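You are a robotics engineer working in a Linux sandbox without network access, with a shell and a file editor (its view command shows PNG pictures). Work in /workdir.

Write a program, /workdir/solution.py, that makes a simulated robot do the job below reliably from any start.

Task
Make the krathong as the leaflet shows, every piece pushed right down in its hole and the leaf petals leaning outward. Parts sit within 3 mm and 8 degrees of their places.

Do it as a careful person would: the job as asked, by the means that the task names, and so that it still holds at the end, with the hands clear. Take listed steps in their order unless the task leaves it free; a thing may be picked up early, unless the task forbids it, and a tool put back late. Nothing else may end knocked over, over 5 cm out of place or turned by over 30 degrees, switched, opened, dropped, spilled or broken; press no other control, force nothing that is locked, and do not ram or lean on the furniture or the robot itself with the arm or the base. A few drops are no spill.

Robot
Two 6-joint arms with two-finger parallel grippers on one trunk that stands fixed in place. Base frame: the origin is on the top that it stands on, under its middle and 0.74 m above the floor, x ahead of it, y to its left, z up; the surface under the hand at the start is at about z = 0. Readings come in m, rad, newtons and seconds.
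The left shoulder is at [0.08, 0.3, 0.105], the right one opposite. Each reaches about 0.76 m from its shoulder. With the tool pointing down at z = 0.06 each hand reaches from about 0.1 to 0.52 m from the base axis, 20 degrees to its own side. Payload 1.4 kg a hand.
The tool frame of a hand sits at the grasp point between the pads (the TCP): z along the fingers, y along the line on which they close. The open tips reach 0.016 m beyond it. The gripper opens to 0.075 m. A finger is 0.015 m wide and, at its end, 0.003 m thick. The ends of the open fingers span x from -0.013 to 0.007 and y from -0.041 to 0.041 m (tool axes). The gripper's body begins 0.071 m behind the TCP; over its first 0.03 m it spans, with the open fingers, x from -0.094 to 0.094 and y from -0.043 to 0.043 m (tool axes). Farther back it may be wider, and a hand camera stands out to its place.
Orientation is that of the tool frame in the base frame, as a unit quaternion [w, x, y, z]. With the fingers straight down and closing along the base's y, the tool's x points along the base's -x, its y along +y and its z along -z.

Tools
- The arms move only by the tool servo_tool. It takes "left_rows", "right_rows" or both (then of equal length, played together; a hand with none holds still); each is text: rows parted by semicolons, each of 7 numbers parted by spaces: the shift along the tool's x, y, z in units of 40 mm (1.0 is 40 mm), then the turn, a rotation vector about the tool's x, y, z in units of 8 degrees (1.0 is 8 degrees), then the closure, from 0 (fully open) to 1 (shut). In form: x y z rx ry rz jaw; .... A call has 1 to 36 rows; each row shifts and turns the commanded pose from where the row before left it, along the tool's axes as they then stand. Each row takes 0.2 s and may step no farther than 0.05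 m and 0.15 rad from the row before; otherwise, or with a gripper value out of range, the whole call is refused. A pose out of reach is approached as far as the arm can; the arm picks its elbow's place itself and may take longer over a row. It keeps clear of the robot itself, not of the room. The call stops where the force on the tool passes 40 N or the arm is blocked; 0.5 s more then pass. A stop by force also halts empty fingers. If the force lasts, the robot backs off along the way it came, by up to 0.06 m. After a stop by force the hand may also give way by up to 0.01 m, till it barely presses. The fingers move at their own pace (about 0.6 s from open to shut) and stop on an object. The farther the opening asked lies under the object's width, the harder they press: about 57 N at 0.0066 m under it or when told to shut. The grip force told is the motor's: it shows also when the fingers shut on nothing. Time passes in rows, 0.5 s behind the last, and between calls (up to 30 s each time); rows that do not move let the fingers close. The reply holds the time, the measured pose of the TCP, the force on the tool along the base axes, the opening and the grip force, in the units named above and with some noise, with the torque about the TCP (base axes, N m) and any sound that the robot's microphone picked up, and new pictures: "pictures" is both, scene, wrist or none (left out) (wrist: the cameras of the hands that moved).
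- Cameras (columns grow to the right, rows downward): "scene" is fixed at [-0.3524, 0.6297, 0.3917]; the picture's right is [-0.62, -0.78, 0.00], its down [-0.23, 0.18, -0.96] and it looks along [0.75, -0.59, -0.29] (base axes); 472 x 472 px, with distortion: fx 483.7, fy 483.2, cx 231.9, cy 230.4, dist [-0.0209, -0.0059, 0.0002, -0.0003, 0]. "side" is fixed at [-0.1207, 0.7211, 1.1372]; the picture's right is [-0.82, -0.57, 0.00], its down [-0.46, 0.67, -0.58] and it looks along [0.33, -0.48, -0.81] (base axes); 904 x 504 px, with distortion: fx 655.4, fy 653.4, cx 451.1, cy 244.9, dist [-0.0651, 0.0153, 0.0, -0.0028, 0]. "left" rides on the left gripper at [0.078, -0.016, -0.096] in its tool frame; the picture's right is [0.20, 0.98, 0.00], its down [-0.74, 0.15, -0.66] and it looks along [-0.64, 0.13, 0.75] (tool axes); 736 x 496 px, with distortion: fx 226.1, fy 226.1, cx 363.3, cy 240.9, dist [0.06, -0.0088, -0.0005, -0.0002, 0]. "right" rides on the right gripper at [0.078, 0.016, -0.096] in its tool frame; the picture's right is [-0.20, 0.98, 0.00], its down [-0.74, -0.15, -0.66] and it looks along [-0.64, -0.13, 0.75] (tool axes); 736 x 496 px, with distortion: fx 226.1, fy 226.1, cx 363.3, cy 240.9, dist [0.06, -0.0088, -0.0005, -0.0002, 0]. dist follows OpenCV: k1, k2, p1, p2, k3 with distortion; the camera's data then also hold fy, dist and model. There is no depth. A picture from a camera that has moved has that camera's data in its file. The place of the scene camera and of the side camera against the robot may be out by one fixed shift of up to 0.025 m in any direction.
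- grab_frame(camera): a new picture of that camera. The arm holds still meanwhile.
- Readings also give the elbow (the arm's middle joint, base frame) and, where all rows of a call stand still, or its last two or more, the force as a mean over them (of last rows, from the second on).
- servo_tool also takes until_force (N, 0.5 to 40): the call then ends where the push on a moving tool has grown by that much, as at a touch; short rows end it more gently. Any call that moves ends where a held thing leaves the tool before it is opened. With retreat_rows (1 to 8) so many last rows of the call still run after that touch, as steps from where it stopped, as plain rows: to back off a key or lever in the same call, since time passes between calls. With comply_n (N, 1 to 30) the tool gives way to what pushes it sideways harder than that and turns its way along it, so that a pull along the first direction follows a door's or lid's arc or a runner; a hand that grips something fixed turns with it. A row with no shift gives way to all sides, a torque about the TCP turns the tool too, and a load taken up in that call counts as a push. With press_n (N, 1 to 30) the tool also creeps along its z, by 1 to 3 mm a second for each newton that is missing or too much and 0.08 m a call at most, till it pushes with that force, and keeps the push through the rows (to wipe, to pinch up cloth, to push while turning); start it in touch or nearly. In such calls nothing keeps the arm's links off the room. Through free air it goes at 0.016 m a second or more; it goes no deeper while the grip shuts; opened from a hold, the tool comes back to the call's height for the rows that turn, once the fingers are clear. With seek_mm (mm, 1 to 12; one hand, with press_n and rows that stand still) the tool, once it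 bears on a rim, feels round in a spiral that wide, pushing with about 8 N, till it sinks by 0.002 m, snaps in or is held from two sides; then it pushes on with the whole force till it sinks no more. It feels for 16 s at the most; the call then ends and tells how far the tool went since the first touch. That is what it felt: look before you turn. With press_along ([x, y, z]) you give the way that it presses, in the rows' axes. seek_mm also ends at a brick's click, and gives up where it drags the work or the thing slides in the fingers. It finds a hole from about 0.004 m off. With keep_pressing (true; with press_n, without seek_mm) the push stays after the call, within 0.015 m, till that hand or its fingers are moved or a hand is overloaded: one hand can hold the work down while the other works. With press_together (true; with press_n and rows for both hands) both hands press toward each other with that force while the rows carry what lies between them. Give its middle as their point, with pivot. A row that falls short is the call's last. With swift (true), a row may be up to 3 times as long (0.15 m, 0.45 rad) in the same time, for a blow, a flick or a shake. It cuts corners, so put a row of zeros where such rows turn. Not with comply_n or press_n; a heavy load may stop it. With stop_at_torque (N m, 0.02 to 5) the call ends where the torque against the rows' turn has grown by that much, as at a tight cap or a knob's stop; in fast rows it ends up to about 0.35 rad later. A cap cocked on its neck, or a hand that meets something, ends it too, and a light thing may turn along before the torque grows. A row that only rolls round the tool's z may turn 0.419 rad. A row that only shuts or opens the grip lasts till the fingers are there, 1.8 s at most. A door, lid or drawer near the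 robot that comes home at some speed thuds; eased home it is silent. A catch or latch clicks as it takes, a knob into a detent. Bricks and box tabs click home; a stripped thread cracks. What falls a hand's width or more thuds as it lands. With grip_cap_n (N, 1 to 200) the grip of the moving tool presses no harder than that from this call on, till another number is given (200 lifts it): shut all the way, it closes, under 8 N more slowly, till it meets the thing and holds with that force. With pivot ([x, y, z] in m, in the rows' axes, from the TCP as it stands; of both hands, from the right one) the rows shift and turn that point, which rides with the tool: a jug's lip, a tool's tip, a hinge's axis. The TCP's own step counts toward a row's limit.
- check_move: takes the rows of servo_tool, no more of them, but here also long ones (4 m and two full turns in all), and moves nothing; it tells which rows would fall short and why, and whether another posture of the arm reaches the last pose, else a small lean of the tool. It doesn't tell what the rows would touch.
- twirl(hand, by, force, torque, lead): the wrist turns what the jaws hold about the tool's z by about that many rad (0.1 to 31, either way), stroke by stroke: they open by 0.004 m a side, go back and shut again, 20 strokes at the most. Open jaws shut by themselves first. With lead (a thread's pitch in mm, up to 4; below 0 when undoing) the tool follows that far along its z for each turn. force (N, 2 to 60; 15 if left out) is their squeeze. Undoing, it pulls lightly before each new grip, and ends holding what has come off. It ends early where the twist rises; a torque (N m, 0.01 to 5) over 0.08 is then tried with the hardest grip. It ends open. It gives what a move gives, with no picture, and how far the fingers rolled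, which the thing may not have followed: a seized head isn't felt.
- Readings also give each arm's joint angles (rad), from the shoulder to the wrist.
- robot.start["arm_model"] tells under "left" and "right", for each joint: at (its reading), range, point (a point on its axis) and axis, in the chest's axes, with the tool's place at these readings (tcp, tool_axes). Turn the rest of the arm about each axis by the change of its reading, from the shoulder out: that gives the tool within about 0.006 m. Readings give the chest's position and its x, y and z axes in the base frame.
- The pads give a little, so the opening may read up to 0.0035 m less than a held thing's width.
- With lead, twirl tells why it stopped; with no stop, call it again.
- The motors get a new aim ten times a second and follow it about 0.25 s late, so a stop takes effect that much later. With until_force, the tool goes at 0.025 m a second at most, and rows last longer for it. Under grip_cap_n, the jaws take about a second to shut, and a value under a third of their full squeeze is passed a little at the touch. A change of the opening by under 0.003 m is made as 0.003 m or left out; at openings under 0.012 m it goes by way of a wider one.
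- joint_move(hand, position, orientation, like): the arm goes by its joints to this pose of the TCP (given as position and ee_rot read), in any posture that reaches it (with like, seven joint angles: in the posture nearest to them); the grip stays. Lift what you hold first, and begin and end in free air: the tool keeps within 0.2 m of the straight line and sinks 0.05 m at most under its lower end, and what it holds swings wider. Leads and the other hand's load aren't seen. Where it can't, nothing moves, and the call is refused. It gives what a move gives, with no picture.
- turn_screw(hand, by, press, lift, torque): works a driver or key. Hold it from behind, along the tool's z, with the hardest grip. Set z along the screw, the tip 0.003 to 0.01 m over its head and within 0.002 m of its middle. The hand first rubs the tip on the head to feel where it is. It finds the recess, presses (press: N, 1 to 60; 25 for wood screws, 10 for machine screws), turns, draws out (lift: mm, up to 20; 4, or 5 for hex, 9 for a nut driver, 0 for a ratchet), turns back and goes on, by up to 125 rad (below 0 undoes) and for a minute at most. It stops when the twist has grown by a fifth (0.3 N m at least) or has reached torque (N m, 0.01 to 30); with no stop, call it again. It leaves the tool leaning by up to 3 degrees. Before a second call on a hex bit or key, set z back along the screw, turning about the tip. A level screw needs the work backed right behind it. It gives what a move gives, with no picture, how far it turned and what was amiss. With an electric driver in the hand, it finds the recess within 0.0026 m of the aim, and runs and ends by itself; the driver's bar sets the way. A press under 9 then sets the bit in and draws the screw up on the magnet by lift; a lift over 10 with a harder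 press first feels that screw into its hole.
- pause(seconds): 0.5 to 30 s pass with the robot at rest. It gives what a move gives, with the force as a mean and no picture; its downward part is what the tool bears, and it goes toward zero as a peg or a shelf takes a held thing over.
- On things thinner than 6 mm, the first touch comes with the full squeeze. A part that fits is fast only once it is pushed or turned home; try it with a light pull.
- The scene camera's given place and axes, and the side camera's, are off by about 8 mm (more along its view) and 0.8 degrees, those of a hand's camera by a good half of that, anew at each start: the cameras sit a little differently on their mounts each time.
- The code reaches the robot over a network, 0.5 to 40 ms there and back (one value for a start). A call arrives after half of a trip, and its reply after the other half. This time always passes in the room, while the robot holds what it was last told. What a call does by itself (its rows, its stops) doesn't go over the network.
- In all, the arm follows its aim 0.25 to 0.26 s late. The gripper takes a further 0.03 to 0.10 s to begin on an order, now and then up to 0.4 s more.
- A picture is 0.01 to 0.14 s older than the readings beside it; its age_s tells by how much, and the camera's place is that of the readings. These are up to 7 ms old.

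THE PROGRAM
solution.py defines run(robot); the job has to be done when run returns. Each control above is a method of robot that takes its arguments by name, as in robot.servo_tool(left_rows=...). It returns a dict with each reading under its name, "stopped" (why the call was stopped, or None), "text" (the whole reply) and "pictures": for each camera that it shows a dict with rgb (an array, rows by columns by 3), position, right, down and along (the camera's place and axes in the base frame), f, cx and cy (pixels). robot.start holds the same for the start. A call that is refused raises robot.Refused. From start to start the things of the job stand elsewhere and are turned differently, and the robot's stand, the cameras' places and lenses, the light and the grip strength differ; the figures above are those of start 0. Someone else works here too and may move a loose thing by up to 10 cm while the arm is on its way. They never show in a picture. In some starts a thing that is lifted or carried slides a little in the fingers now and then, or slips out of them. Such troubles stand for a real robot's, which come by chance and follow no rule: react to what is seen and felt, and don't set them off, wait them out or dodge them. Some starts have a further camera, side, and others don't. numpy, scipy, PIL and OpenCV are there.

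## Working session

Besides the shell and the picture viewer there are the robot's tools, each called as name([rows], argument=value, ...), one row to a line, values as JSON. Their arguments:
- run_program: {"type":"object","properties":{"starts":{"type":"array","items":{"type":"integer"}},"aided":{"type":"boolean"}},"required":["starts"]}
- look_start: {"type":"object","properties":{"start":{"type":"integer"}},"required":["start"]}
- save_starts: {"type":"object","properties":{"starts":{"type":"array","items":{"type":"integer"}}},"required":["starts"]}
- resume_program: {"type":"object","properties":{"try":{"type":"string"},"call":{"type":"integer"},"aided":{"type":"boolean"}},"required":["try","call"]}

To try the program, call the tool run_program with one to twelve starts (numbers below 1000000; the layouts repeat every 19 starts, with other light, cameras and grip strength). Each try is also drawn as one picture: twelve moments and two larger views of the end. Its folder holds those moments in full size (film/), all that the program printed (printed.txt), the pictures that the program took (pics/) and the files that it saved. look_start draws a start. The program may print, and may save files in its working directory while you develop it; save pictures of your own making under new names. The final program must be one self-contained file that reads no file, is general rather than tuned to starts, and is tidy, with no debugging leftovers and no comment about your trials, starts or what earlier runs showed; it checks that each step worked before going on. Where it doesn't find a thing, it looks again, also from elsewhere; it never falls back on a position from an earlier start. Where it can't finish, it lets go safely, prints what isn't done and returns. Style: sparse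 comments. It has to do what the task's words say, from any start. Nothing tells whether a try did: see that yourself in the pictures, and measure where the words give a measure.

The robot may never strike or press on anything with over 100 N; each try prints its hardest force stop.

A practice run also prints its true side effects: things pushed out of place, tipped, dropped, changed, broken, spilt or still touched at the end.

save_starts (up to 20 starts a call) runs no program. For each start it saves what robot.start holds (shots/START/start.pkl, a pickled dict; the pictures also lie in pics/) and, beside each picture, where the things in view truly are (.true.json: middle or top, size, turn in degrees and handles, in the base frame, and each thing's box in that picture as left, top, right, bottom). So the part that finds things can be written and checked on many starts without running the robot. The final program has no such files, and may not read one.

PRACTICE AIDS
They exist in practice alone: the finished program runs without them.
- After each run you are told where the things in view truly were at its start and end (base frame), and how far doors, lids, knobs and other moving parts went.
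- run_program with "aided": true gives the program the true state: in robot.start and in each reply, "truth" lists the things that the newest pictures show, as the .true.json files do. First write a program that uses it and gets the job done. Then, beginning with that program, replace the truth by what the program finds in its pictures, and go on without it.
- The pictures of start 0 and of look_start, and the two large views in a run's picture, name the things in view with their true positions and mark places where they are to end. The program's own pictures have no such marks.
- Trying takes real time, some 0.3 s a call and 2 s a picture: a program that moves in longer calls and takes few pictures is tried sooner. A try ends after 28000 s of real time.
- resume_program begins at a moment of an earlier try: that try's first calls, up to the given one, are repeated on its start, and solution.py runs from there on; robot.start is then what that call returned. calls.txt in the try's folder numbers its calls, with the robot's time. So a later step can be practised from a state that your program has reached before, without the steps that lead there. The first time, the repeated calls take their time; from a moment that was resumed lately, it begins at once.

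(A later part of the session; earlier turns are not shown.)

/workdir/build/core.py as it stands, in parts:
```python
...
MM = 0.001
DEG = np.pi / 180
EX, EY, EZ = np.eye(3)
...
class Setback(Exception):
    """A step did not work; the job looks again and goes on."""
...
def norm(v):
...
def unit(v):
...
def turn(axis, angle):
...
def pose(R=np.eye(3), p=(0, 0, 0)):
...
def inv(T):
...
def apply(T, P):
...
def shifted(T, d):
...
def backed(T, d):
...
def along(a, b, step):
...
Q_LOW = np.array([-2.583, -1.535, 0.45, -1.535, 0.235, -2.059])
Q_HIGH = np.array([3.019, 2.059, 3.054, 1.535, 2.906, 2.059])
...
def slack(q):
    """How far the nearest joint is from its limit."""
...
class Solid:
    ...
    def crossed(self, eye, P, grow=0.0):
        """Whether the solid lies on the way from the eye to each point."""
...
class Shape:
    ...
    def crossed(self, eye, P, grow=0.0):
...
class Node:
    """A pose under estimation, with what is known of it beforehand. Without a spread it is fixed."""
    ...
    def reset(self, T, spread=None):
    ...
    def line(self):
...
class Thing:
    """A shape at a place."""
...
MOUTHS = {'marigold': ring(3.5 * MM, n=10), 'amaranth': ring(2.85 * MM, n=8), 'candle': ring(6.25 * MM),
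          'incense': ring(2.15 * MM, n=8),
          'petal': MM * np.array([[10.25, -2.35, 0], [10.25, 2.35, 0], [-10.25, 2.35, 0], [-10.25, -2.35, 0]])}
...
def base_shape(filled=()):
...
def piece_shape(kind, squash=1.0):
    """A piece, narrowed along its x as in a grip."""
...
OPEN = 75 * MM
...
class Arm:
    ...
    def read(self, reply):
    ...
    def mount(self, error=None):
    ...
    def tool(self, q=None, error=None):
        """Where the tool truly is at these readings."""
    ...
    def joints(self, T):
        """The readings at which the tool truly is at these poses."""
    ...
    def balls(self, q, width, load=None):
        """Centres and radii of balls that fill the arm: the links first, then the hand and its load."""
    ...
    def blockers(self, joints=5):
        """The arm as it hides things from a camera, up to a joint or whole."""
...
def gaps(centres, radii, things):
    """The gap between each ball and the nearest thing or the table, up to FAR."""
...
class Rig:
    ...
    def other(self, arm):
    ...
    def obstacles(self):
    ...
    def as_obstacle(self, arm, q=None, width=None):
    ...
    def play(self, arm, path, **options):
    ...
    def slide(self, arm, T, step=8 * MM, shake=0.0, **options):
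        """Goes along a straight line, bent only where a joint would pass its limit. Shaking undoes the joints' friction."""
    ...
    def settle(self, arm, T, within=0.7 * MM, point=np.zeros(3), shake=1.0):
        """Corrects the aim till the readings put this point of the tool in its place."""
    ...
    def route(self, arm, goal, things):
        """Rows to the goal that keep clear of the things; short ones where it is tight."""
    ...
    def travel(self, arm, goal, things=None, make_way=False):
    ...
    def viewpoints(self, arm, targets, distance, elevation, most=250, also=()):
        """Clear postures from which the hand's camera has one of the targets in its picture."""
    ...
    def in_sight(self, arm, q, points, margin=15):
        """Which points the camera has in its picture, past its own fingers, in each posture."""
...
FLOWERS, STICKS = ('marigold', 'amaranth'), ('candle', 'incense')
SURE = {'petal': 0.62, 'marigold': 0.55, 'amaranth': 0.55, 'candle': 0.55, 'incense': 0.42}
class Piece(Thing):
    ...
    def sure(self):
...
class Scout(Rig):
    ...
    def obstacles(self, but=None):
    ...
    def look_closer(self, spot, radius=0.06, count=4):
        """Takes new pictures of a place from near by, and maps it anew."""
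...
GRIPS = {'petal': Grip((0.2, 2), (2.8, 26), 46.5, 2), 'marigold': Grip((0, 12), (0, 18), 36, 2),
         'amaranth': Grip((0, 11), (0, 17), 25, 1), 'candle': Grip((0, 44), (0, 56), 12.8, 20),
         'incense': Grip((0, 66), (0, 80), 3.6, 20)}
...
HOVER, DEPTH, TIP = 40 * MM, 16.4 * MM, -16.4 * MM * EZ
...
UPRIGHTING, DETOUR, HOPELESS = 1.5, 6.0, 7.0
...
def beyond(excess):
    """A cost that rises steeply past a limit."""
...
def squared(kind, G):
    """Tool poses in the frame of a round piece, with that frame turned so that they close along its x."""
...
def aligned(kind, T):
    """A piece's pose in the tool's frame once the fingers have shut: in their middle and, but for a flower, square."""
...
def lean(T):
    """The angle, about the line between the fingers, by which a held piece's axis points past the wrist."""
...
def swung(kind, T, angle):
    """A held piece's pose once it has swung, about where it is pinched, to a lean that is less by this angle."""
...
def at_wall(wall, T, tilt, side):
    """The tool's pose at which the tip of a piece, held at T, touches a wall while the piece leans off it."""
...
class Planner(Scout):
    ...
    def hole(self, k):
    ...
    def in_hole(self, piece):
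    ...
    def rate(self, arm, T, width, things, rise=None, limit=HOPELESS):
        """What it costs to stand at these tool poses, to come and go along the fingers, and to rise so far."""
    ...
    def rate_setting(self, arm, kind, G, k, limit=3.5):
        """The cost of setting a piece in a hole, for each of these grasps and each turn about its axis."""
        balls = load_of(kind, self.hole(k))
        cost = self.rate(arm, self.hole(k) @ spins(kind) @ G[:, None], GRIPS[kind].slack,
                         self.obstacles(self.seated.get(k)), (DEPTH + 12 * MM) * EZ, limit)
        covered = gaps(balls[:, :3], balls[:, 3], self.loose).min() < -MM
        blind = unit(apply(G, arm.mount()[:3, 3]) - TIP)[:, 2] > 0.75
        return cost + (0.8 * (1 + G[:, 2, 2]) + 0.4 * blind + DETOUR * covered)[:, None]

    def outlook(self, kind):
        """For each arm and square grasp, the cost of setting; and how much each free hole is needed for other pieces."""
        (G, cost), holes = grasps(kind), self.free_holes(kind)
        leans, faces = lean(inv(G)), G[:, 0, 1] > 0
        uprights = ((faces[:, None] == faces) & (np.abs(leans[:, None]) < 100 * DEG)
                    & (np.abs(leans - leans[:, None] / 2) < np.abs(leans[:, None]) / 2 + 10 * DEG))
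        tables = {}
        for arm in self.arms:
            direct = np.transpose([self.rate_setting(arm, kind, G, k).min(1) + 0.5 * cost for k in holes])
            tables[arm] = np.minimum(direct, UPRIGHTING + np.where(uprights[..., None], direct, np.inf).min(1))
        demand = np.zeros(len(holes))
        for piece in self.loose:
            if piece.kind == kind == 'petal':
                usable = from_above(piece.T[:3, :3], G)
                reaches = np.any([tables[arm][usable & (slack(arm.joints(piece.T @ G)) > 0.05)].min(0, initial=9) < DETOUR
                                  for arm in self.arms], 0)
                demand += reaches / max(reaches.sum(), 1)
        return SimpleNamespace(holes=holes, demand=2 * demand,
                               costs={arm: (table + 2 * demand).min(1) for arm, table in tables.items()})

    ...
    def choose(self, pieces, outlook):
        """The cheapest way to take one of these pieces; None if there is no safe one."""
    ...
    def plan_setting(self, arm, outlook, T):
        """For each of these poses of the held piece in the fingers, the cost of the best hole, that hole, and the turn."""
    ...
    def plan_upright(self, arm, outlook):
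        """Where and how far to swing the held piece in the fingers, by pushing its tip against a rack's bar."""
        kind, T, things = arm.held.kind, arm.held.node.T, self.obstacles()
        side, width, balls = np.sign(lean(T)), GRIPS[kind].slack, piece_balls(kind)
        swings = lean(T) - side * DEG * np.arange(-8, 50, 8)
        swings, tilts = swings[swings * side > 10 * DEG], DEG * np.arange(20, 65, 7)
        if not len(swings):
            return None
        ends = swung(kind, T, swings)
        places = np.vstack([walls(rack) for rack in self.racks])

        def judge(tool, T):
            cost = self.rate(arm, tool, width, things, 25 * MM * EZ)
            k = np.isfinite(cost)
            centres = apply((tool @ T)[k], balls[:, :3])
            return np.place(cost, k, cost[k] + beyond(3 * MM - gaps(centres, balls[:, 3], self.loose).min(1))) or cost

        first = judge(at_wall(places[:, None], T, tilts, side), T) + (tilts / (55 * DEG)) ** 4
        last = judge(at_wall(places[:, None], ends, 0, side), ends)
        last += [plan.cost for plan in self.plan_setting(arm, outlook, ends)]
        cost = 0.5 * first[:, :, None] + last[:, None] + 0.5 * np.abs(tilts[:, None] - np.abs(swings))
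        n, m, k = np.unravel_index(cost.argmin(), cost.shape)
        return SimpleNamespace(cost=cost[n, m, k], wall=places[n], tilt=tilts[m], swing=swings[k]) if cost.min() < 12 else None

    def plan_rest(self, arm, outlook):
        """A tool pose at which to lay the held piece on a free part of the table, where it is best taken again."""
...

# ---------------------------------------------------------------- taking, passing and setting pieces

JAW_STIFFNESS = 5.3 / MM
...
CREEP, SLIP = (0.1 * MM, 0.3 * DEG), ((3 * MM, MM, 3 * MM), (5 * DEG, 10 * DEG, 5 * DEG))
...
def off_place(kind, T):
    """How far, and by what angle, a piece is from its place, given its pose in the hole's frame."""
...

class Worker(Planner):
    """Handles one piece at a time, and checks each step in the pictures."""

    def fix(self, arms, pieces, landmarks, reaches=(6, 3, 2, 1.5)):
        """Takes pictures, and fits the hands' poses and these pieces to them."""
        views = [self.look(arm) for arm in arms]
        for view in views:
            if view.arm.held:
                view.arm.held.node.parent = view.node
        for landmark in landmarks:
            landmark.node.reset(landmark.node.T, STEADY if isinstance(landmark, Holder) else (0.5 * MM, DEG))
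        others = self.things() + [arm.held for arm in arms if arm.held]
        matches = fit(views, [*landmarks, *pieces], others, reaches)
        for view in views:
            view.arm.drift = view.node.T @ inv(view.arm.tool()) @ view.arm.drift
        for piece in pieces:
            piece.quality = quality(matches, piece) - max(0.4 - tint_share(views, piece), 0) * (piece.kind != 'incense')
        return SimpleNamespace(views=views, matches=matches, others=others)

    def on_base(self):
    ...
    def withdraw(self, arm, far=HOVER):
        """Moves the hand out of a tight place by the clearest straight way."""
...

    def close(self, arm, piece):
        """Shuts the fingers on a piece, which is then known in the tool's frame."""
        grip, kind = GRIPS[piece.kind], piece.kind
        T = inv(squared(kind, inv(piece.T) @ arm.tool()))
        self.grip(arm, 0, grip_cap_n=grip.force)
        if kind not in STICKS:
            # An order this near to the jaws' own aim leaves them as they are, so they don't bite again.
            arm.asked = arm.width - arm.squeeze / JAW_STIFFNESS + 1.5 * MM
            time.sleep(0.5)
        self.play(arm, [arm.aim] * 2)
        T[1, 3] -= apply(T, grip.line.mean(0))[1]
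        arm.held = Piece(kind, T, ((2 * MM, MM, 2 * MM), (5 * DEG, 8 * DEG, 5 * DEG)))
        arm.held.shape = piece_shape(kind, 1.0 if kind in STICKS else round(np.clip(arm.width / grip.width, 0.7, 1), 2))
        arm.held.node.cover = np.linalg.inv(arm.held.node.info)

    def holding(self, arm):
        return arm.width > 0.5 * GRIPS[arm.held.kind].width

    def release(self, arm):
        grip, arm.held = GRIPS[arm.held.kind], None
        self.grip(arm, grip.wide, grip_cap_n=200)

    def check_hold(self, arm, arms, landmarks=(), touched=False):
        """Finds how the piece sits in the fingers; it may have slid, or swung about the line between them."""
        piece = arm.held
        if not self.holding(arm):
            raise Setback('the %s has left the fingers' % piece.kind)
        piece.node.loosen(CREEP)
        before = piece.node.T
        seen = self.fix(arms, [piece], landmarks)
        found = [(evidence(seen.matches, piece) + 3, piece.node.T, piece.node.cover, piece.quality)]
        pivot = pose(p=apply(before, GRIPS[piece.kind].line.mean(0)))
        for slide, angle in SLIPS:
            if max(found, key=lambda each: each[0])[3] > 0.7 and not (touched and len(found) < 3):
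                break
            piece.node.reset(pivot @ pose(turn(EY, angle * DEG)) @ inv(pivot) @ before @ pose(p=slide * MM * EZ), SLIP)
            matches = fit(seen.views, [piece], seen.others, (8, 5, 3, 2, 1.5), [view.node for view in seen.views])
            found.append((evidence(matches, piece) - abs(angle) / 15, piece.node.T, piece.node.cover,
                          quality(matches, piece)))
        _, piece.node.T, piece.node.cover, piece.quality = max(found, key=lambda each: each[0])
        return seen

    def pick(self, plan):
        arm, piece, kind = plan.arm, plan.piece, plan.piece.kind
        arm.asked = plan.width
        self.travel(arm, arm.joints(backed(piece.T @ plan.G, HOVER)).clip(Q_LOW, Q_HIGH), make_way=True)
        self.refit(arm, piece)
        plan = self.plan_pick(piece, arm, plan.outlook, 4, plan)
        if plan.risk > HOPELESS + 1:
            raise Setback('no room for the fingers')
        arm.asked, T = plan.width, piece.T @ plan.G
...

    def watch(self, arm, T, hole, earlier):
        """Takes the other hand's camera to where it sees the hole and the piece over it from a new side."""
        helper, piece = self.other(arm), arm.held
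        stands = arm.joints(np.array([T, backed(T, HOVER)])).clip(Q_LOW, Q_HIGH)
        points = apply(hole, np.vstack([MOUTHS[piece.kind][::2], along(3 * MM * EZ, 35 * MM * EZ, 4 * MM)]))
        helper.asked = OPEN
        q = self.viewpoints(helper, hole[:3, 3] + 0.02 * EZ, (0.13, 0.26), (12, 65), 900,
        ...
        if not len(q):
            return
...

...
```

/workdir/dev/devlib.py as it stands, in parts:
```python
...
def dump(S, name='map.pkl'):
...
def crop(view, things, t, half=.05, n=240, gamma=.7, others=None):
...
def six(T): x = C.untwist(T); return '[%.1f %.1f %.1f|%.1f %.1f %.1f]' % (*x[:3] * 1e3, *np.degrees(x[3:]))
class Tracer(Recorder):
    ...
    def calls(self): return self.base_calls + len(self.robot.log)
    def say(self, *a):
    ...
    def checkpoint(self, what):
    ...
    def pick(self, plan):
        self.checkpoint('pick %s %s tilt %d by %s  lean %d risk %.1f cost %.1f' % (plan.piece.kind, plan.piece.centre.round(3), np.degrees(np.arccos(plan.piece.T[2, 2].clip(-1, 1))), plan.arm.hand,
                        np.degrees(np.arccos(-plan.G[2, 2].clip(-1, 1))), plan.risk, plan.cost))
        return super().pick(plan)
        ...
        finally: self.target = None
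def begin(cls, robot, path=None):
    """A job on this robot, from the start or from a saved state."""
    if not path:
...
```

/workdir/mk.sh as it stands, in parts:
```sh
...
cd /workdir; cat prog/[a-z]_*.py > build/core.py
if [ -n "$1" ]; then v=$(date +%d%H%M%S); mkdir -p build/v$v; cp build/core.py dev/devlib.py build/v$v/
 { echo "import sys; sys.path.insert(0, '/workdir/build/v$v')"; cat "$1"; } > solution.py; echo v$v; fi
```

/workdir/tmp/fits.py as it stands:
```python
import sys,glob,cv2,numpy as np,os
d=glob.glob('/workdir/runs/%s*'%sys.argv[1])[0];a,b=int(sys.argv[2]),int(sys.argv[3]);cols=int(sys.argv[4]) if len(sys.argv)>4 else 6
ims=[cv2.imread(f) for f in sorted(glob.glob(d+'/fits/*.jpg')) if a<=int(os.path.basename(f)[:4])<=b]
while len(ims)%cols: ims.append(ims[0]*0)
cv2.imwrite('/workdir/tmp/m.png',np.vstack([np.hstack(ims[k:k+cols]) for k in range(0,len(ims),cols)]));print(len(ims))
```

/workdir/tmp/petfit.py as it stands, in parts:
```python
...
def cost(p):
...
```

```bash
cd /workdir; python - <<'EOF'
s=open('prog/h_plan.py').read()
s=s.replace("""            tables[arm] = np.minimum(direct, UPRIGHTING + np.where(uprights[..., None], direct, np.inf).min(1))
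""","""            tables[arm] = np.minimum(direct, (uprighting[..., None] + direct).min(1))
""")
s=s.replace("""        uprights = ((faces[:, None] == faces) & (np.abs(leans[:, None]) < 100 * DEG)
                    & (np.abs(leans - leans[:, None] / 2) < np.abs(leans[:, None]) / 2 + 10 * DEG))
""","""        uprighting = np.where((faces[:, None] == faces) & (np.abs(leans[:, None]) < 100 * DEG)
                              & (np.abs(leans - leans[:, None] / 2) < np.abs(leans[:, None]) / 2 + 10 * DEG),
                              UPRIGHTING + (leans[:, None] / (80 * DEG)) ** 4, np.inf)
""")
s=s.replace("""            return np.place(cost, k, cost[k] + beyond(3 * MM - gaps(centres, balls[:, 3], self.loose).min(1))) or cost
""","""            cost[k] += beyond(3 * MM - gaps(centres, balls[:, 3], self.loose).min(1))
            return cost
""")
s=s.replace("""        last += [plan.cost for plan in self.plan_setting(arm, outlook, ends)]
""","""        setting = np.array([plan.cost for plan in self.plan_setting(arm, outlook, ends)])
        last += 0.6 * setting + 0.4 * ndimage.maximum_filter1d(setting, 3).clip(None, setting + 4)
""")
s=s.replace("return cost + (0.8 * (1 + G[:, 2, 2]) +","return cost + (2 * (1 + G[:, 2, 2]) +")
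open('prog/h_plan.py','w').write(s)

s=open('prog/i_work.py').read()
s=s.replace("taking, passing and setting pieces","taking and setting pieces")
a=s.index('    def close(self'); b=s.index('    def holding(')
s=s[:a]+'''    def hold(self, arm, kind, T):
        """Notes a piece as held about like this."""
        arm.held = Piece(kind, T, ((2 * MM, 0.7 * MM, 2 * MM), (4 * DEG, 8 * DEG, 4 * DEG)))
        arm.held.shape = piece_shape(kind, 1.0 if kind in STICKS else round(np.clip(arm.width / GRIPS[kind].width, 0.7, 1), 2))
        arm.held.node.cover = np.linalg.inv(arm.held.node.info)

    def close(self, arm, piece):
        kind = piece.kind
        T = aligned(kind, inv(squared(kind, inv(piece.T) @ arm.tool())))
        self.grip(arm, 0, grip_cap_n=GRIPS[kind].force)
        if kind not in STICKS:
            # An order this near to the jaws' own aim leaves them as they are, so they don't bite again.
            arm.asked = arm.width - arm.squeeze / JAW_STIFFNESS + 1.5 * MM
            time.sleep(0.5)
        self.play(arm, [arm.aim] * 2)
        self.hold(arm, kind, T)

'''+s[b:]
s=s.replace("""        grip, arm.held = GRIPS[arm.held.kind], None
        self.grip(arm, grip.wide, grip_cap_n=200)
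""","""        grip, arm.held = GRIPS[arm.held.kind], None
        self.grip(arm, grip.slack, grip_cap_n=200)
""")
s=s.replace("""        pivot = pose(p=apply(before, GRIPS[piece.kind].line.mean(0)))
""","")
s=s.replace("piece.node.reset(pivot @ pose(turn(EY, angle * DEG)) @ inv(pivot) @ before @ pose(p=slide * MM * EZ), SLIP)",
 "piece.node.reset(swung(piece.kind, before, angle * DEG) @ pose(p=slide * MM * EZ), SLIP)")
a=s.index('    def watch(self')
s=s[:a]+'''    def upright(self, arm, plan):
        """Swings the piece in the light grip, by pushing its tip against the side of a rack's bar."""
        kind, wall = arm.held.kind, plan.wall
        side = np.sign(lean(arm.held.node.T))
        goal = lean(arm.held.node.T) - plan.swing

        def stand(part, off=0.0, up=0.0):
            T = swung(kind, arm.held.node.T, part * (lean(arm.held.node.T) - goal))
            return shifted(at_wall(wall, T, (1 - part) * plan.tilt, side), off * wall[:3, 1] + up * EZ)

        self.travel(arm, arm.joints(stand(0, 8 * MM, 25 * MM)).clip(Q_LOW, Q_HIGH), make_way=True)
        self.check_hold(arm, [arm], [min(self.racks, key=lambda rack: norm(rack.T[:3, 3] - wall[:3, 3]))])
        self.settle(arm, stand(0, 5 * MM), MM, apply(arm.held.node.T, TIP))
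        path = arm.joints(shifted(stand(np.linspace(0, 1, int(abs(plan.swing) / (4 * DEG)) + 4)), arm.lead))
        if slack(path).min() < -0.1:
            raise Setback('out of reach')
        self.play(arm, path.clip(Q_LOW, Q_HIGH))
        self.slide(arm, stand(1), shake=0.5)
        away = stand(1, 5 * MM, 25 * MM)
        self.hold(arm, kind, swung(kind, arm.held.node.T, lean(arm.held.node.T) - goal))
        self.slide(arm, away, 4 * MM)
        self.check_hold(arm, [arm], touched=True)

    def lay_down(self, arm, outlook):
        T = self.plan_rest(arm, outlook)
        if T is None:
            raise Setback('no place to lay the %s down' % arm.held.kind)
        self.travel(arm, arm.joints(backed(T, HOVER)).clip(Q_LOW, Q_HIGH), make_way=True)
        self.settle(arm, shifted(T, 4 * MM * EZ), 1.5 * MM)
        self.slide(arm, T, 2 * MM)
        piece, grip = Piece(arm.held.kind, arm.tool() @ arm.held.node.T), GRIPS[arm.held.kind]
        self.release(arm)
        self.grip(arm, grip.wide)
        self.loose.append(piece)
        self.withdraw(arm)
        self.look_closer(piece.centre)

    def watch(self, arm, T, hole, unsure):
        """Takes the other hand's camera to where it sees the hole and the piece over it, across the unsure direction."""
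        helper, piece = self.other(arm), arm.held
        stands = arm.joints(np.array([T, shifted(T, 30 * MM * EZ), backed(T, HOVER)])).clip(Q_LOW, Q_HIGH)
        points = apply(hole, np.vstack([MOUTHS[piece.kind][::2], along(3 * MM * EZ, 35 * MM * EZ, 4 * MM)]))
        helper.asked = OPEN
        q = self.viewpoints(helper, hole[:3, 3] + 0.02 * EZ, (0.13, 0.26), (12, 65), 900,
                            [self.as_obstacle(arm, each, GRIPS[piece.kind].wide) for each in stands])
        if not len(q):
            return
        eyes = (helper.tool(q) @ helper.mount())[:, :3, 3]
        seen = self.in_sight(helper, q, points, 40)
        hiding = [*arm.blockers(), *self.seated.values()]
        hiding += [Thing(piece.shape.solids[-1], arm.tool() @ piece.node.T)] * (piece.kind in FLOWERS)
        for eye, row in zip(eyes, seen):
            for thing in hiding:
                row &= ~thing.crossed(eye, points, MM)
        rays = hole[:3, 3] - eyes
        worth = (seen.mean(1) + 0.05) * (0.15 + np.abs(np.cross(unit(rays), unsure)[:, 2])) / norm(rays)
        for k in np.argsort(-worth)[:4]:
            path = self.route(helper, q[k], self.obstacles() + [self.as_obstacle(arm)])
            if path is not None:
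                helper.drift, helper.lead = np.eye(4), np.zeros(3)
                self.play(helper, [*path, q[k], q[k]])
                return

    def locate(self, arm, T, hole):
        """Looks from new sides till the place of the held piece's tip is sure."""
        for _ in range(3):
            self.watch(arm, T, hole, tip_doubt(arm.held)[1])
            self.check_hold(arm, self.arms, self.on_base())
            if tip_doubt(arm.held)[0] < 0.25 * MM and arm.held.quality > 0.5:
                break

    def set_in(self, arm, k, spin):
        piece, kind = arm.held, arm.held.kind

        def goal(height):
            return shifted(self.hole(k) @ spin @ inv(piece.node.T), height * EZ)

        def tip():
            return apply(inv(self.hole(k)) @ piece.T, TIP)

        def still_fits():
            if not np.isfinite(self.rate(arm, goal(0), GRIPS[kind].slack, self.obstacles(), DEPTH * EZ, HOPELESS + 2)):
                raise Setback('the %s has turned in the fingers' % kind)

        self.travel(arm, arm.joints(goal(DEPTH + 12 * MM)).clip(Q_LOW, Q_HIGH), make_way=True)
        self.check_hold(arm, [arm], self.on_base())
        for _ in range(6):
            self.locate(arm, goal(0), self.hole(k))
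            for _ in range(4):
                still_fits()
                self.settle(arm, goal(DEPTH + 2.5 * MM), 0.4 * MM, apply(piece.node.T, TIP))
                self.check_hold(arm, self.arms, self.on_base())
                if norm(tip()[:2]) < 0.5 * MM:
                    break
            self.slide(arm, goal(DEPTH - 5 * MM), 0.6 * MM, 0.5)
            self.check_hold(arm, self.arms, self.on_base(), True)
            if tip()[2] < -2.2 * MM and norm(tip()[:2]) < 2.5 * MM:
                break
            self.slide(arm, shifted(arm.tool(), 9 * MM * EZ), 3 * MM)
            self.check_hold(arm, self.arms, self.on_base(), True)
        else:
            raise Setback('the %s did not go in' % kind)
        self.slide(arm, goal(-2 * MM), 0.9 * MM, 0.5)
        self.check_hold(arm, self.arms, self.on_base(), True)
        free = Piece(kind, piece.T, (2 * MM, 4 * DEG))
        self.loose.append(free)
        self.release(arm)
        self.withdraw(arm)
        self.fix(self.arms, [free], self.on_base())
        far, wide = off_place(kind, inv(self.hole(k)) @ free.T)
        if far > 2.2 * MM or wide > 7.5 * DEG or free.quality < SURE[kind] - 0.17:
            free.quality = 0
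            raise Setback('the %s is not right down' % kind)
        self.loose.remove(free)
        free.node = Node(inv(self.base.T) @ free.T, parent=self.base.node)
        self.seated[k] = free
        self.base.shape = base_shape(tuple(sorted(self.seated)))

    def carry_on(self, arm):
        """Sets the held piece, uprighting it first where that helps; else lays it down for a better grasp."""
        outlook = self.outlook(arm.held.kind)
        for attempt in range(4):
            plan = self.plan_setting(arm, outlook, arm.held.node.T[None])[0]
            swing = attempt < 3 and plan.cost > outlook.demand.min() + 2.5 and self.plan_upright(arm, outlook)
            if not swing or swing.cost + UPRIGHTING > plan.cost:
                break
            self.upright(arm, swing)
        if np.isfinite(plan.cost):
            self.set_in(arm, plan.hole, plan.spin)
        else:
            self.lay_down(arm, outlook)
'''
s=s.replace('''class Worker(Planner):''','''def tip_doubt(piece):
    """By how much, and in which level direction, the place of a fitted piece's tip is least sure."""
    J = piece.T[:2, :3] @ np.hstack([np.eye(3), np.cross(np.eye(3), TIP).T])
    variances, ways = np.linalg.eigh(J @ piece.node.cover @ J.T)
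    return np.sqrt(variances[1]), np.r_[ways[:, 1], 0]


class Worker(Planner):''')
open('prog/i_work.py','w').write(s)

s=open('dev/devlib.py').read()
s=s.replace("""def begin(cls""","""    def upright(self, arm, plan):
        self.checkpoint('upright %s by %s lean %d swing %d tilt %d cost %.1f at %s' % (arm.held.kind, arm.hand, C.lean(arm.held.node.T) / C.DEG, plan.swing / C.DEG, plan.tilt / C.DEG, plan.cost, plan.wall[:2, 3].round(3)))
        super().upright(arm, plan); self.say('  lean now %d' % (C.lean(arm.held.node.T) / C.DEG))
    def lay_down(self, arm, *a):
        self.checkpoint('lay down %s by %s' % (arm.held.kind, arm.hand)); return super().lay_down(arm, *a)
    def check_hold(self, arm, *a, **k):
        before = arm.held.node.T; self.quiet = True
        try: seen = super().check_hold(arm, *a, **k)
        finally: self.quiet = False
        self.note(seen, arm.held, before); return seen
def begin(cls""")
a=s.index("    def fix(self, arms"); b=s.index("    def pick(self, plan)")
s=s[:a]+'''    quiet = False
    def fix(self, arms, pieces, landmarks, *a, **k):
        before = [p.node.T for p in pieces]; seen = super().fix(arms, pieces, landmarks, *a, **k); seen.drawn = [*landmarks, *pieces]
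        if pieces and not self.quiet: self.note(seen, pieces[0], before[0])
        return seen
    def note(self, seen, p, before):
        import os; os.makedirs('fits', exist_ok=True)
        at = C.apply(p.T, [0, 0, .015 if p.kind != 'incense' else .03])
        for v in seen.views:
            im = crop(v, seen.drawn, at, .055 if p.kind == 'petal' else .045, others=seen.others); cv2.putText(im, '%d%s q%.2f' % (self.calls(), v.arm.hand[0], p.quality), (2, 12), 0, .45, (255, 255, 255))
            cv2.imwrite('fits/%04d%s.jpg' % (self.calls(), v.arm.hand[0]), im, [cv2.IMWRITE_JPEG_QUALITY, 92])
        k = getattr(self, 'target', None); holder = [a for a in self.arms if a.held is p]
        self.say('  fix', p.kind[:3], 'q%.2f' % p.quality, 'moved', six(C.inv(before) @ p.node.T), 'dr', *['%.1f' % (1e3 * C.norm(v.node.T[:3, 3] - v.node.prior[:3, 3])) for v in seen.views],
                 *(['hole', '%.1f|%.1f' % tuple(np.multiply(C.off_place(p.kind, C.inv(self.hole(k)) @ p.T), [1e3, 1 / C.DEG])), 'tip', np.round(1e3 * C.apply(C.inv(self.hole(k)) @ p.T, C.TIP), 1), 's%.2f' % (1e3 * C.tip_doubt(p)[0])] if k is not None else []),
                 *['w%.1f f%.1f l%d' % (a.width * 1e3, a.squeeze, C.lean(p.node.T) / C.DEG) for a in holder])
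'''+s[b:]
s=s.replace("np.degrees(np.arccos(-plan.G[2, 2].clip(-1, 1)))","C.lean(C.inv(plan.G)) / C.DEG")
open('dev/devlib.py','w').write(s)
EOF
cat > dev/work.py <<'EOF'
from devlib import *
from core import *
STATE, MOST = '/workdir/runs/021_start9/map.pkl', 2
class Dev(Tracer, Worker): pass
def run(robot):
    S = begin(Dev, robot, STATE); kind = 'petal'
    try:
        for n in range(MOST):
            holder = next((a for a in S.arms if a.held), None)
            if not holder:
                plan = S.choose([p for p in S.loose if p.kind == kind and not S.in_hole(p)], S.outlook(kind)); S.pick(plan); holder = plan.arm
            S.carry_on(holder)
    except Exception: traceback.print_exc()
    S.checkpoint('end'); pickle.dump(S.robot.log, open('calls.pkl', 'wb'))
EOF
./mk.sh dev/work.py; cd tmp; export OMP_NUM_THREADS=1 OPENBLAS_NUM_THREADS=1; (timeout 500 python t30.py 9 0 > o1.txt 2>&1 & timeout 500 python t30.py 2 8 > o2.txt 2>&1; wait); cat o1.txt o2.txt
```

```text
v30182243
9 45s  mR1 mR0 mR2 aR4 aR5 aR3 pR7 pR9 pL13 pL12 pL14 pL^(-70>-39 t27 4.0)6 pR^(-100>-32 t41 1.2)11 pR^(60>24 t34 1.3)10 pL^(63>31 t27 1.3)8 cR15 iR18 iR17 iR16
0 53s  mR1 mR0 mR2 aR4 aR5 aR(t2 r3.7 -0.3 incense sl0.48 sk0)^(49>15 t34 0.8)3 pL6 pL13 pL11 pL14 pL^(77>16 t34 2.1)8 pL~ pR^(67>16 t34 2.4)10 pR^(42>-8 t34 2.6)12 pL^(76>0 t41 3.1)7
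     NONE petal [0.13 0.35] t77 5.1 -0.6 self/table sl0.48 sk30
 cR15 iR18 iR17 iR16
2 47s  mR0 mR1 mR^(70>8 t34 0.9)2 aR4 aR3 aR5 pL13 pL11 pR10 pL^(32>-7 t34 2.8)8 pR^(-86>-23 t34 1.5)14 pL^(22>-7 t27 3.3)7 pR^(90>-8 t55 3.7)12 pR^(-101>-16 t41 2.8)6 pR^(-83>-48 t34 1.2)9 cR15 iR17 iR16 iR18
8 56s  mR0 mR1 mR~ mR2 aR4 aR3 aR5 pR7 pL13 pL14 pR^(60>15 t34 1.6)8 pL^(-78>8 t34 2.9)6 pL^(-64>8 t34 2.5)9 pR^(-87>-23 t34 1.2)11 pL~ pR^(69>15 t34 2.0)12 pR~ pR^(47>-8 t34 1.7)10 cR15 iR17 iR16 iR18
```

```bash
cd /workdir; cat solution.py | head -5; ls runs | tail -3
```

```text
import sys; sys.path.insert(0, '/workdir/build/v30182243')
from devlib import *
from core import *
STATE, MOST = '/workdir/runs/021_start9/map.pkl', 2
class Dev(Tracer, Worker): pass
029_start9
030_start9
031_start9
```

resume_program(try="021_start9", call=80)

```text
start 9: the program ran to its end; ended at 501 s after 143 calls; force stops 0; side effects: none; picture: runs/032_start9/film.png
truly, at the start (base frame, m): krathong base middle [0.355, -0.105, 0.02], turned -90.0 degrees; marigold flower middle [0.283, -0.277, 0.032], turned 169.0 degrees; marigold flower middle [0.27, -0.405, 0.035], turned -90.0 degrees; marigold flower middle [0.195, -0.472, 0.023], turned 48.0 degrees; globe amaranth flower middle [0.43, -0.242, 0.022], turned 45.0 degrees; globe amaranth flower middle [0.328, -0.533, 0.031], turned -89.0 degrees; globe amaranth flower middle [0.299, -0.338, 0.031], turned -83.0 degrees; folded leaf petal middle [0.221, 0.318, 0.016], turned -3.0 degrees; folded leaf petal middle [0.277, 0.195, 0.056], turned -90.0 degrees; folded leaf petal middle [0.277, 0.11, 0.056], turned -90.0 degrees; folded leaf petal middle [0.347, 0.32, 0.056], turned -131.0 degrees; folded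 leaf petal middle [0.362, 0.195, 0.056], turned -90.0 degrees; folded leaf petal middle [0.362, 0.11, 0.056], turned -90.0 degrees; folded leaf petal middle [0.438, 0.291, 0.033], turned -115.0 degrees; folded leaf petal middle [0.503, 0.201, 0.013], turned -146.0 degrees; folded leaf petal middle [0.384, 0.039, 0.014], turned 154.0 degrees
truly, at the end (base frame, m): krathong base middle [0.355, -0.105, 0.02], turned -90.0 degrees; marigold flower middle [0.283, -0.277, 0.032], turned 169.0 degrees; marigold flower middle [0.27, -0.405, 0.035], turned -90.0 degrees; marigold flower middle [0.195, -0.472, 0.023], turned 48.0 degrees; globe amaranth flower middle [0.43, -0.242, 0.022], turned 45.0 degrees; globe amaranth flower middle [0.328, -0.533, 0.031], turned -89.0 degrees; globe amaranth flower middle [0.299, -0.338, 0.031], turned -83.0 degrees; folded leaf petal middle [0.221, 0.318, 0.016], turned -3.0 degrees; folded leaf petal middle [0.277, 0.195, 0.056], turned -90.0 degrees; folded leaf petal middle [0.277, 0.11, 0.056], turned -90.0 degrees; folded leaf petal middle [0.31, -0.181, 0.067], turned 151.0 degrees; folded leaf petal middle [0.362, 0.195, 0.056], turned -90.0 degrees; folded leaf petal middle [0.362, 0.11, 0.056], turned -90.0 degrees; folded leaf petal middle [0.443, -0.106, 0.067], turned -90.0 degrees; folded leaf petal middle [0.503, 0.201, 0.013], turned -146.0 degrees; folded leaf petal middle [0.384, 0.039, 0.014], turned 153.0 degrees
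```

```bash
cd /workdir; cat runs/032_start9/log.txt; cat runs/032_start9/printed.txt | head -20; python tmp/fits.py 032_start9 0 9999 8
```

```text
0 == pick petal [0.35 0.32 0.06] tilt 4 by left  lean -35 risk 0.4 cost 3.1 (2 s)
2   fix pet q0.80 moved [-3.1 -2.9 0.7|0.9 0.0 -0.1] dr 3.6
5   fix pet q0.77 moved [-0.8 0.3 -0.3|-0.1 0.1 0.2] dr 1.2
9   closed left w43.3 f1.7
11   fix pet q0.72 moved [0.5 0.4 -0.6|-0.3 -3.5 -5.8] dr 0.0 w43.3 f1.8 l-34
12 == set petal in 12 by left (30 s)
15   fix pet q0.73 moved [0.1 -0.5 0.2|0.7 0.4 -0.9] dr 2.5 hole 32.6|1.1 tip [-5.6  1.3 15.7] s0.32 w43.3 f1.9 l-34
18   fix pet q0.75 moved [-0.0 0.0 -0.0|-0.8 -0.1 1.2] dr 0.5 1.1 hole 32.7|0.4 tip [-5.3  0.8 15.8] s0.14 w43.3 f1.1 l-34
26   fix pet q0.66 moved [-0.7 -0.1 -2.2|1.2 1.6 -4.5] dr 1.6 2.4 hole 18.1|5.1 tip [-1.6  1.2  1.6] s0.09 w43.3 f1.3 l-33
34   fix pet q0.70 moved [0.1 -0.2 0.2|0.0 -0.3 -0.8] dr 1.5 2.6 hole 17.9|1.2 tip [ 1.5 -0.4  1.5] s0.09 w43.3 f0.8 l-33
42   fix pet q0.75 moved [-0.0 0.2 0.3|0.6 0.4 0.4] dr 1.6 3.4 hole 23.1|0.9 tip [-0.8  1.   6.6] s0.11 w43.3 f1.3 l-32
50   fix pet q0.76 moved [-0.0 0.1 0.1|0.6 0.2 0.0] dr 0.6 1.0 hole 23.4|0.9 tip [-1.3  0.7  6.9] s0.11 w43.3 f1.2 l-32
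58   fix pet q0.80 moved [0.0 -0.1 -0.5|0.3 -0.1 -0.7] dr 0.4 1.4 hole 9.2|0.8 tip [-0.  -0.1 -7.3] s0.13 w43.3 f1.3 l-31
61   fix pet q0.83 moved [0.3 -0.2 0.0|-0.7 -0.9 -1.2] dr 0.1 0.4 hole 1.0|1.3 tip [ -0.9   0.1 -16.4] s0.12 w43.3 f0.5 l-32
65   fix pet q0.84 moved [1.0 -0.2 0.0|0.8 0.1 2.4] dr 0.9 0.9 hole 0.2|1.4 tip [  0.3   0.1 -16.3] s0.42
66 == pick petal [0.44 0.29 0.03] tilt 77 by left  lean -70 risk 0.3 cost 4.8 (175 s)
68   fix pet q0.92 moved [0.3 0.1 0.1|0.1 -0.2 -0.8] dr 2.9
71   fix pet q0.88 moved [0.1 -0.2 0.0|0.1 -0.1 -0.6] dr 1.0
75   closed left w46.4 f0.1
77   fix pet q0.90 moved [0.1 2.1 0.2|0.6 -0.1 -1.6] dr 0.0 w46.6 f0.7 l-70
78 == upright petal by left lean -70 swing -22 tilt 20 cost 2.3 at [0.45 0.3 ] (205 s)
80   fix pet q0.74 moved [-0.0 0.1 0.0|-0.1 0.1 -0.2] dr 1.8 w46.6 f0.6 l-70
87   fix pet q0.81 moved [0.1 1.3 -7.3|-0.0 0.1 2.0] dr 0.0 w46.9 f1.8 l-48
87   lean now -48
88 == set petal in 6 by left (235 s)
90   fix pet q0.82 moved [-0.0 0.2 -0.1|-0.4 -0.1 0.4] dr 1.5 hole 32.9|0.9 tip [-2.7 -0.4 16.4] s0.25 w46.9 f2.2 l-48
93   fix pet q0.76 moved [-0.0 0.1 -0.0|-0.0 0.2 0.9] dr 0.1 1.9 hole 32.5|1.0 tip [-2.8 -0.3 15.9] s0.14 w46.9 f2.0 l-48
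103   fix pet q0.72 moved [0.1 0.0 -0.7|0.9 -0.3 -0.2] dr 0.3 0.9 hole 16.8|0.8 tip [-0.5 -0.   0.4] s0.14 w46.9 f1.9 l-47
111   fix pet q0.34 moved [-0.4 0.1 -10.0|-0.2 -1.3 0.7] dr 0.4 3.1 hole 8.5|1.9 tip [ 0.5  0.3 -7.9] s0.20 w46.4 f0.1 l-47
124   fix pet q0.33 moved [-0.8 -0.3 -9.9|0.9 2.1 -0.1] dr 0.8 0.3 hole 8.9|2.2 tip [-0.9  0.5 -7.5] s0.19 w46.4 f0.0 l-46
132   fix pet q0.40 moved [0.4 -0.6 -9.9|1.7 1.7 0.3] dr 0.6 0.4 hole 9.2|2.3 tip [-0.8  0.7 -7.2] s0.18 w46.4 f0.1 l-45
135   fix pet q0.84 moved [0.2 -0.1 -10.0|1.7 0.6 0.9] dr 0.3 0.9 hole 0.5|1.9 tip [ -0.3  -0.1 -16.5] s0.18 w46.4 f0.1 l-43
138   fix pet q0.80 moved [-0.5 0.2 0.9|0.8 0.7 0.4] dr 1.4 0.9 hole 0.2|1.2 tip [ -0.1   0.3 -16.6] s0.18 w46.4 f0.0 l-42
142   fix pet q0.86 moved [-0.2 0.3 0.1|0.0 0.4 0.5] dr 2.0 2.6 hole 0.4|1.6 tip [ -0.4   0.7 -16.5] s0.42
143 == end (357 s)
48
```

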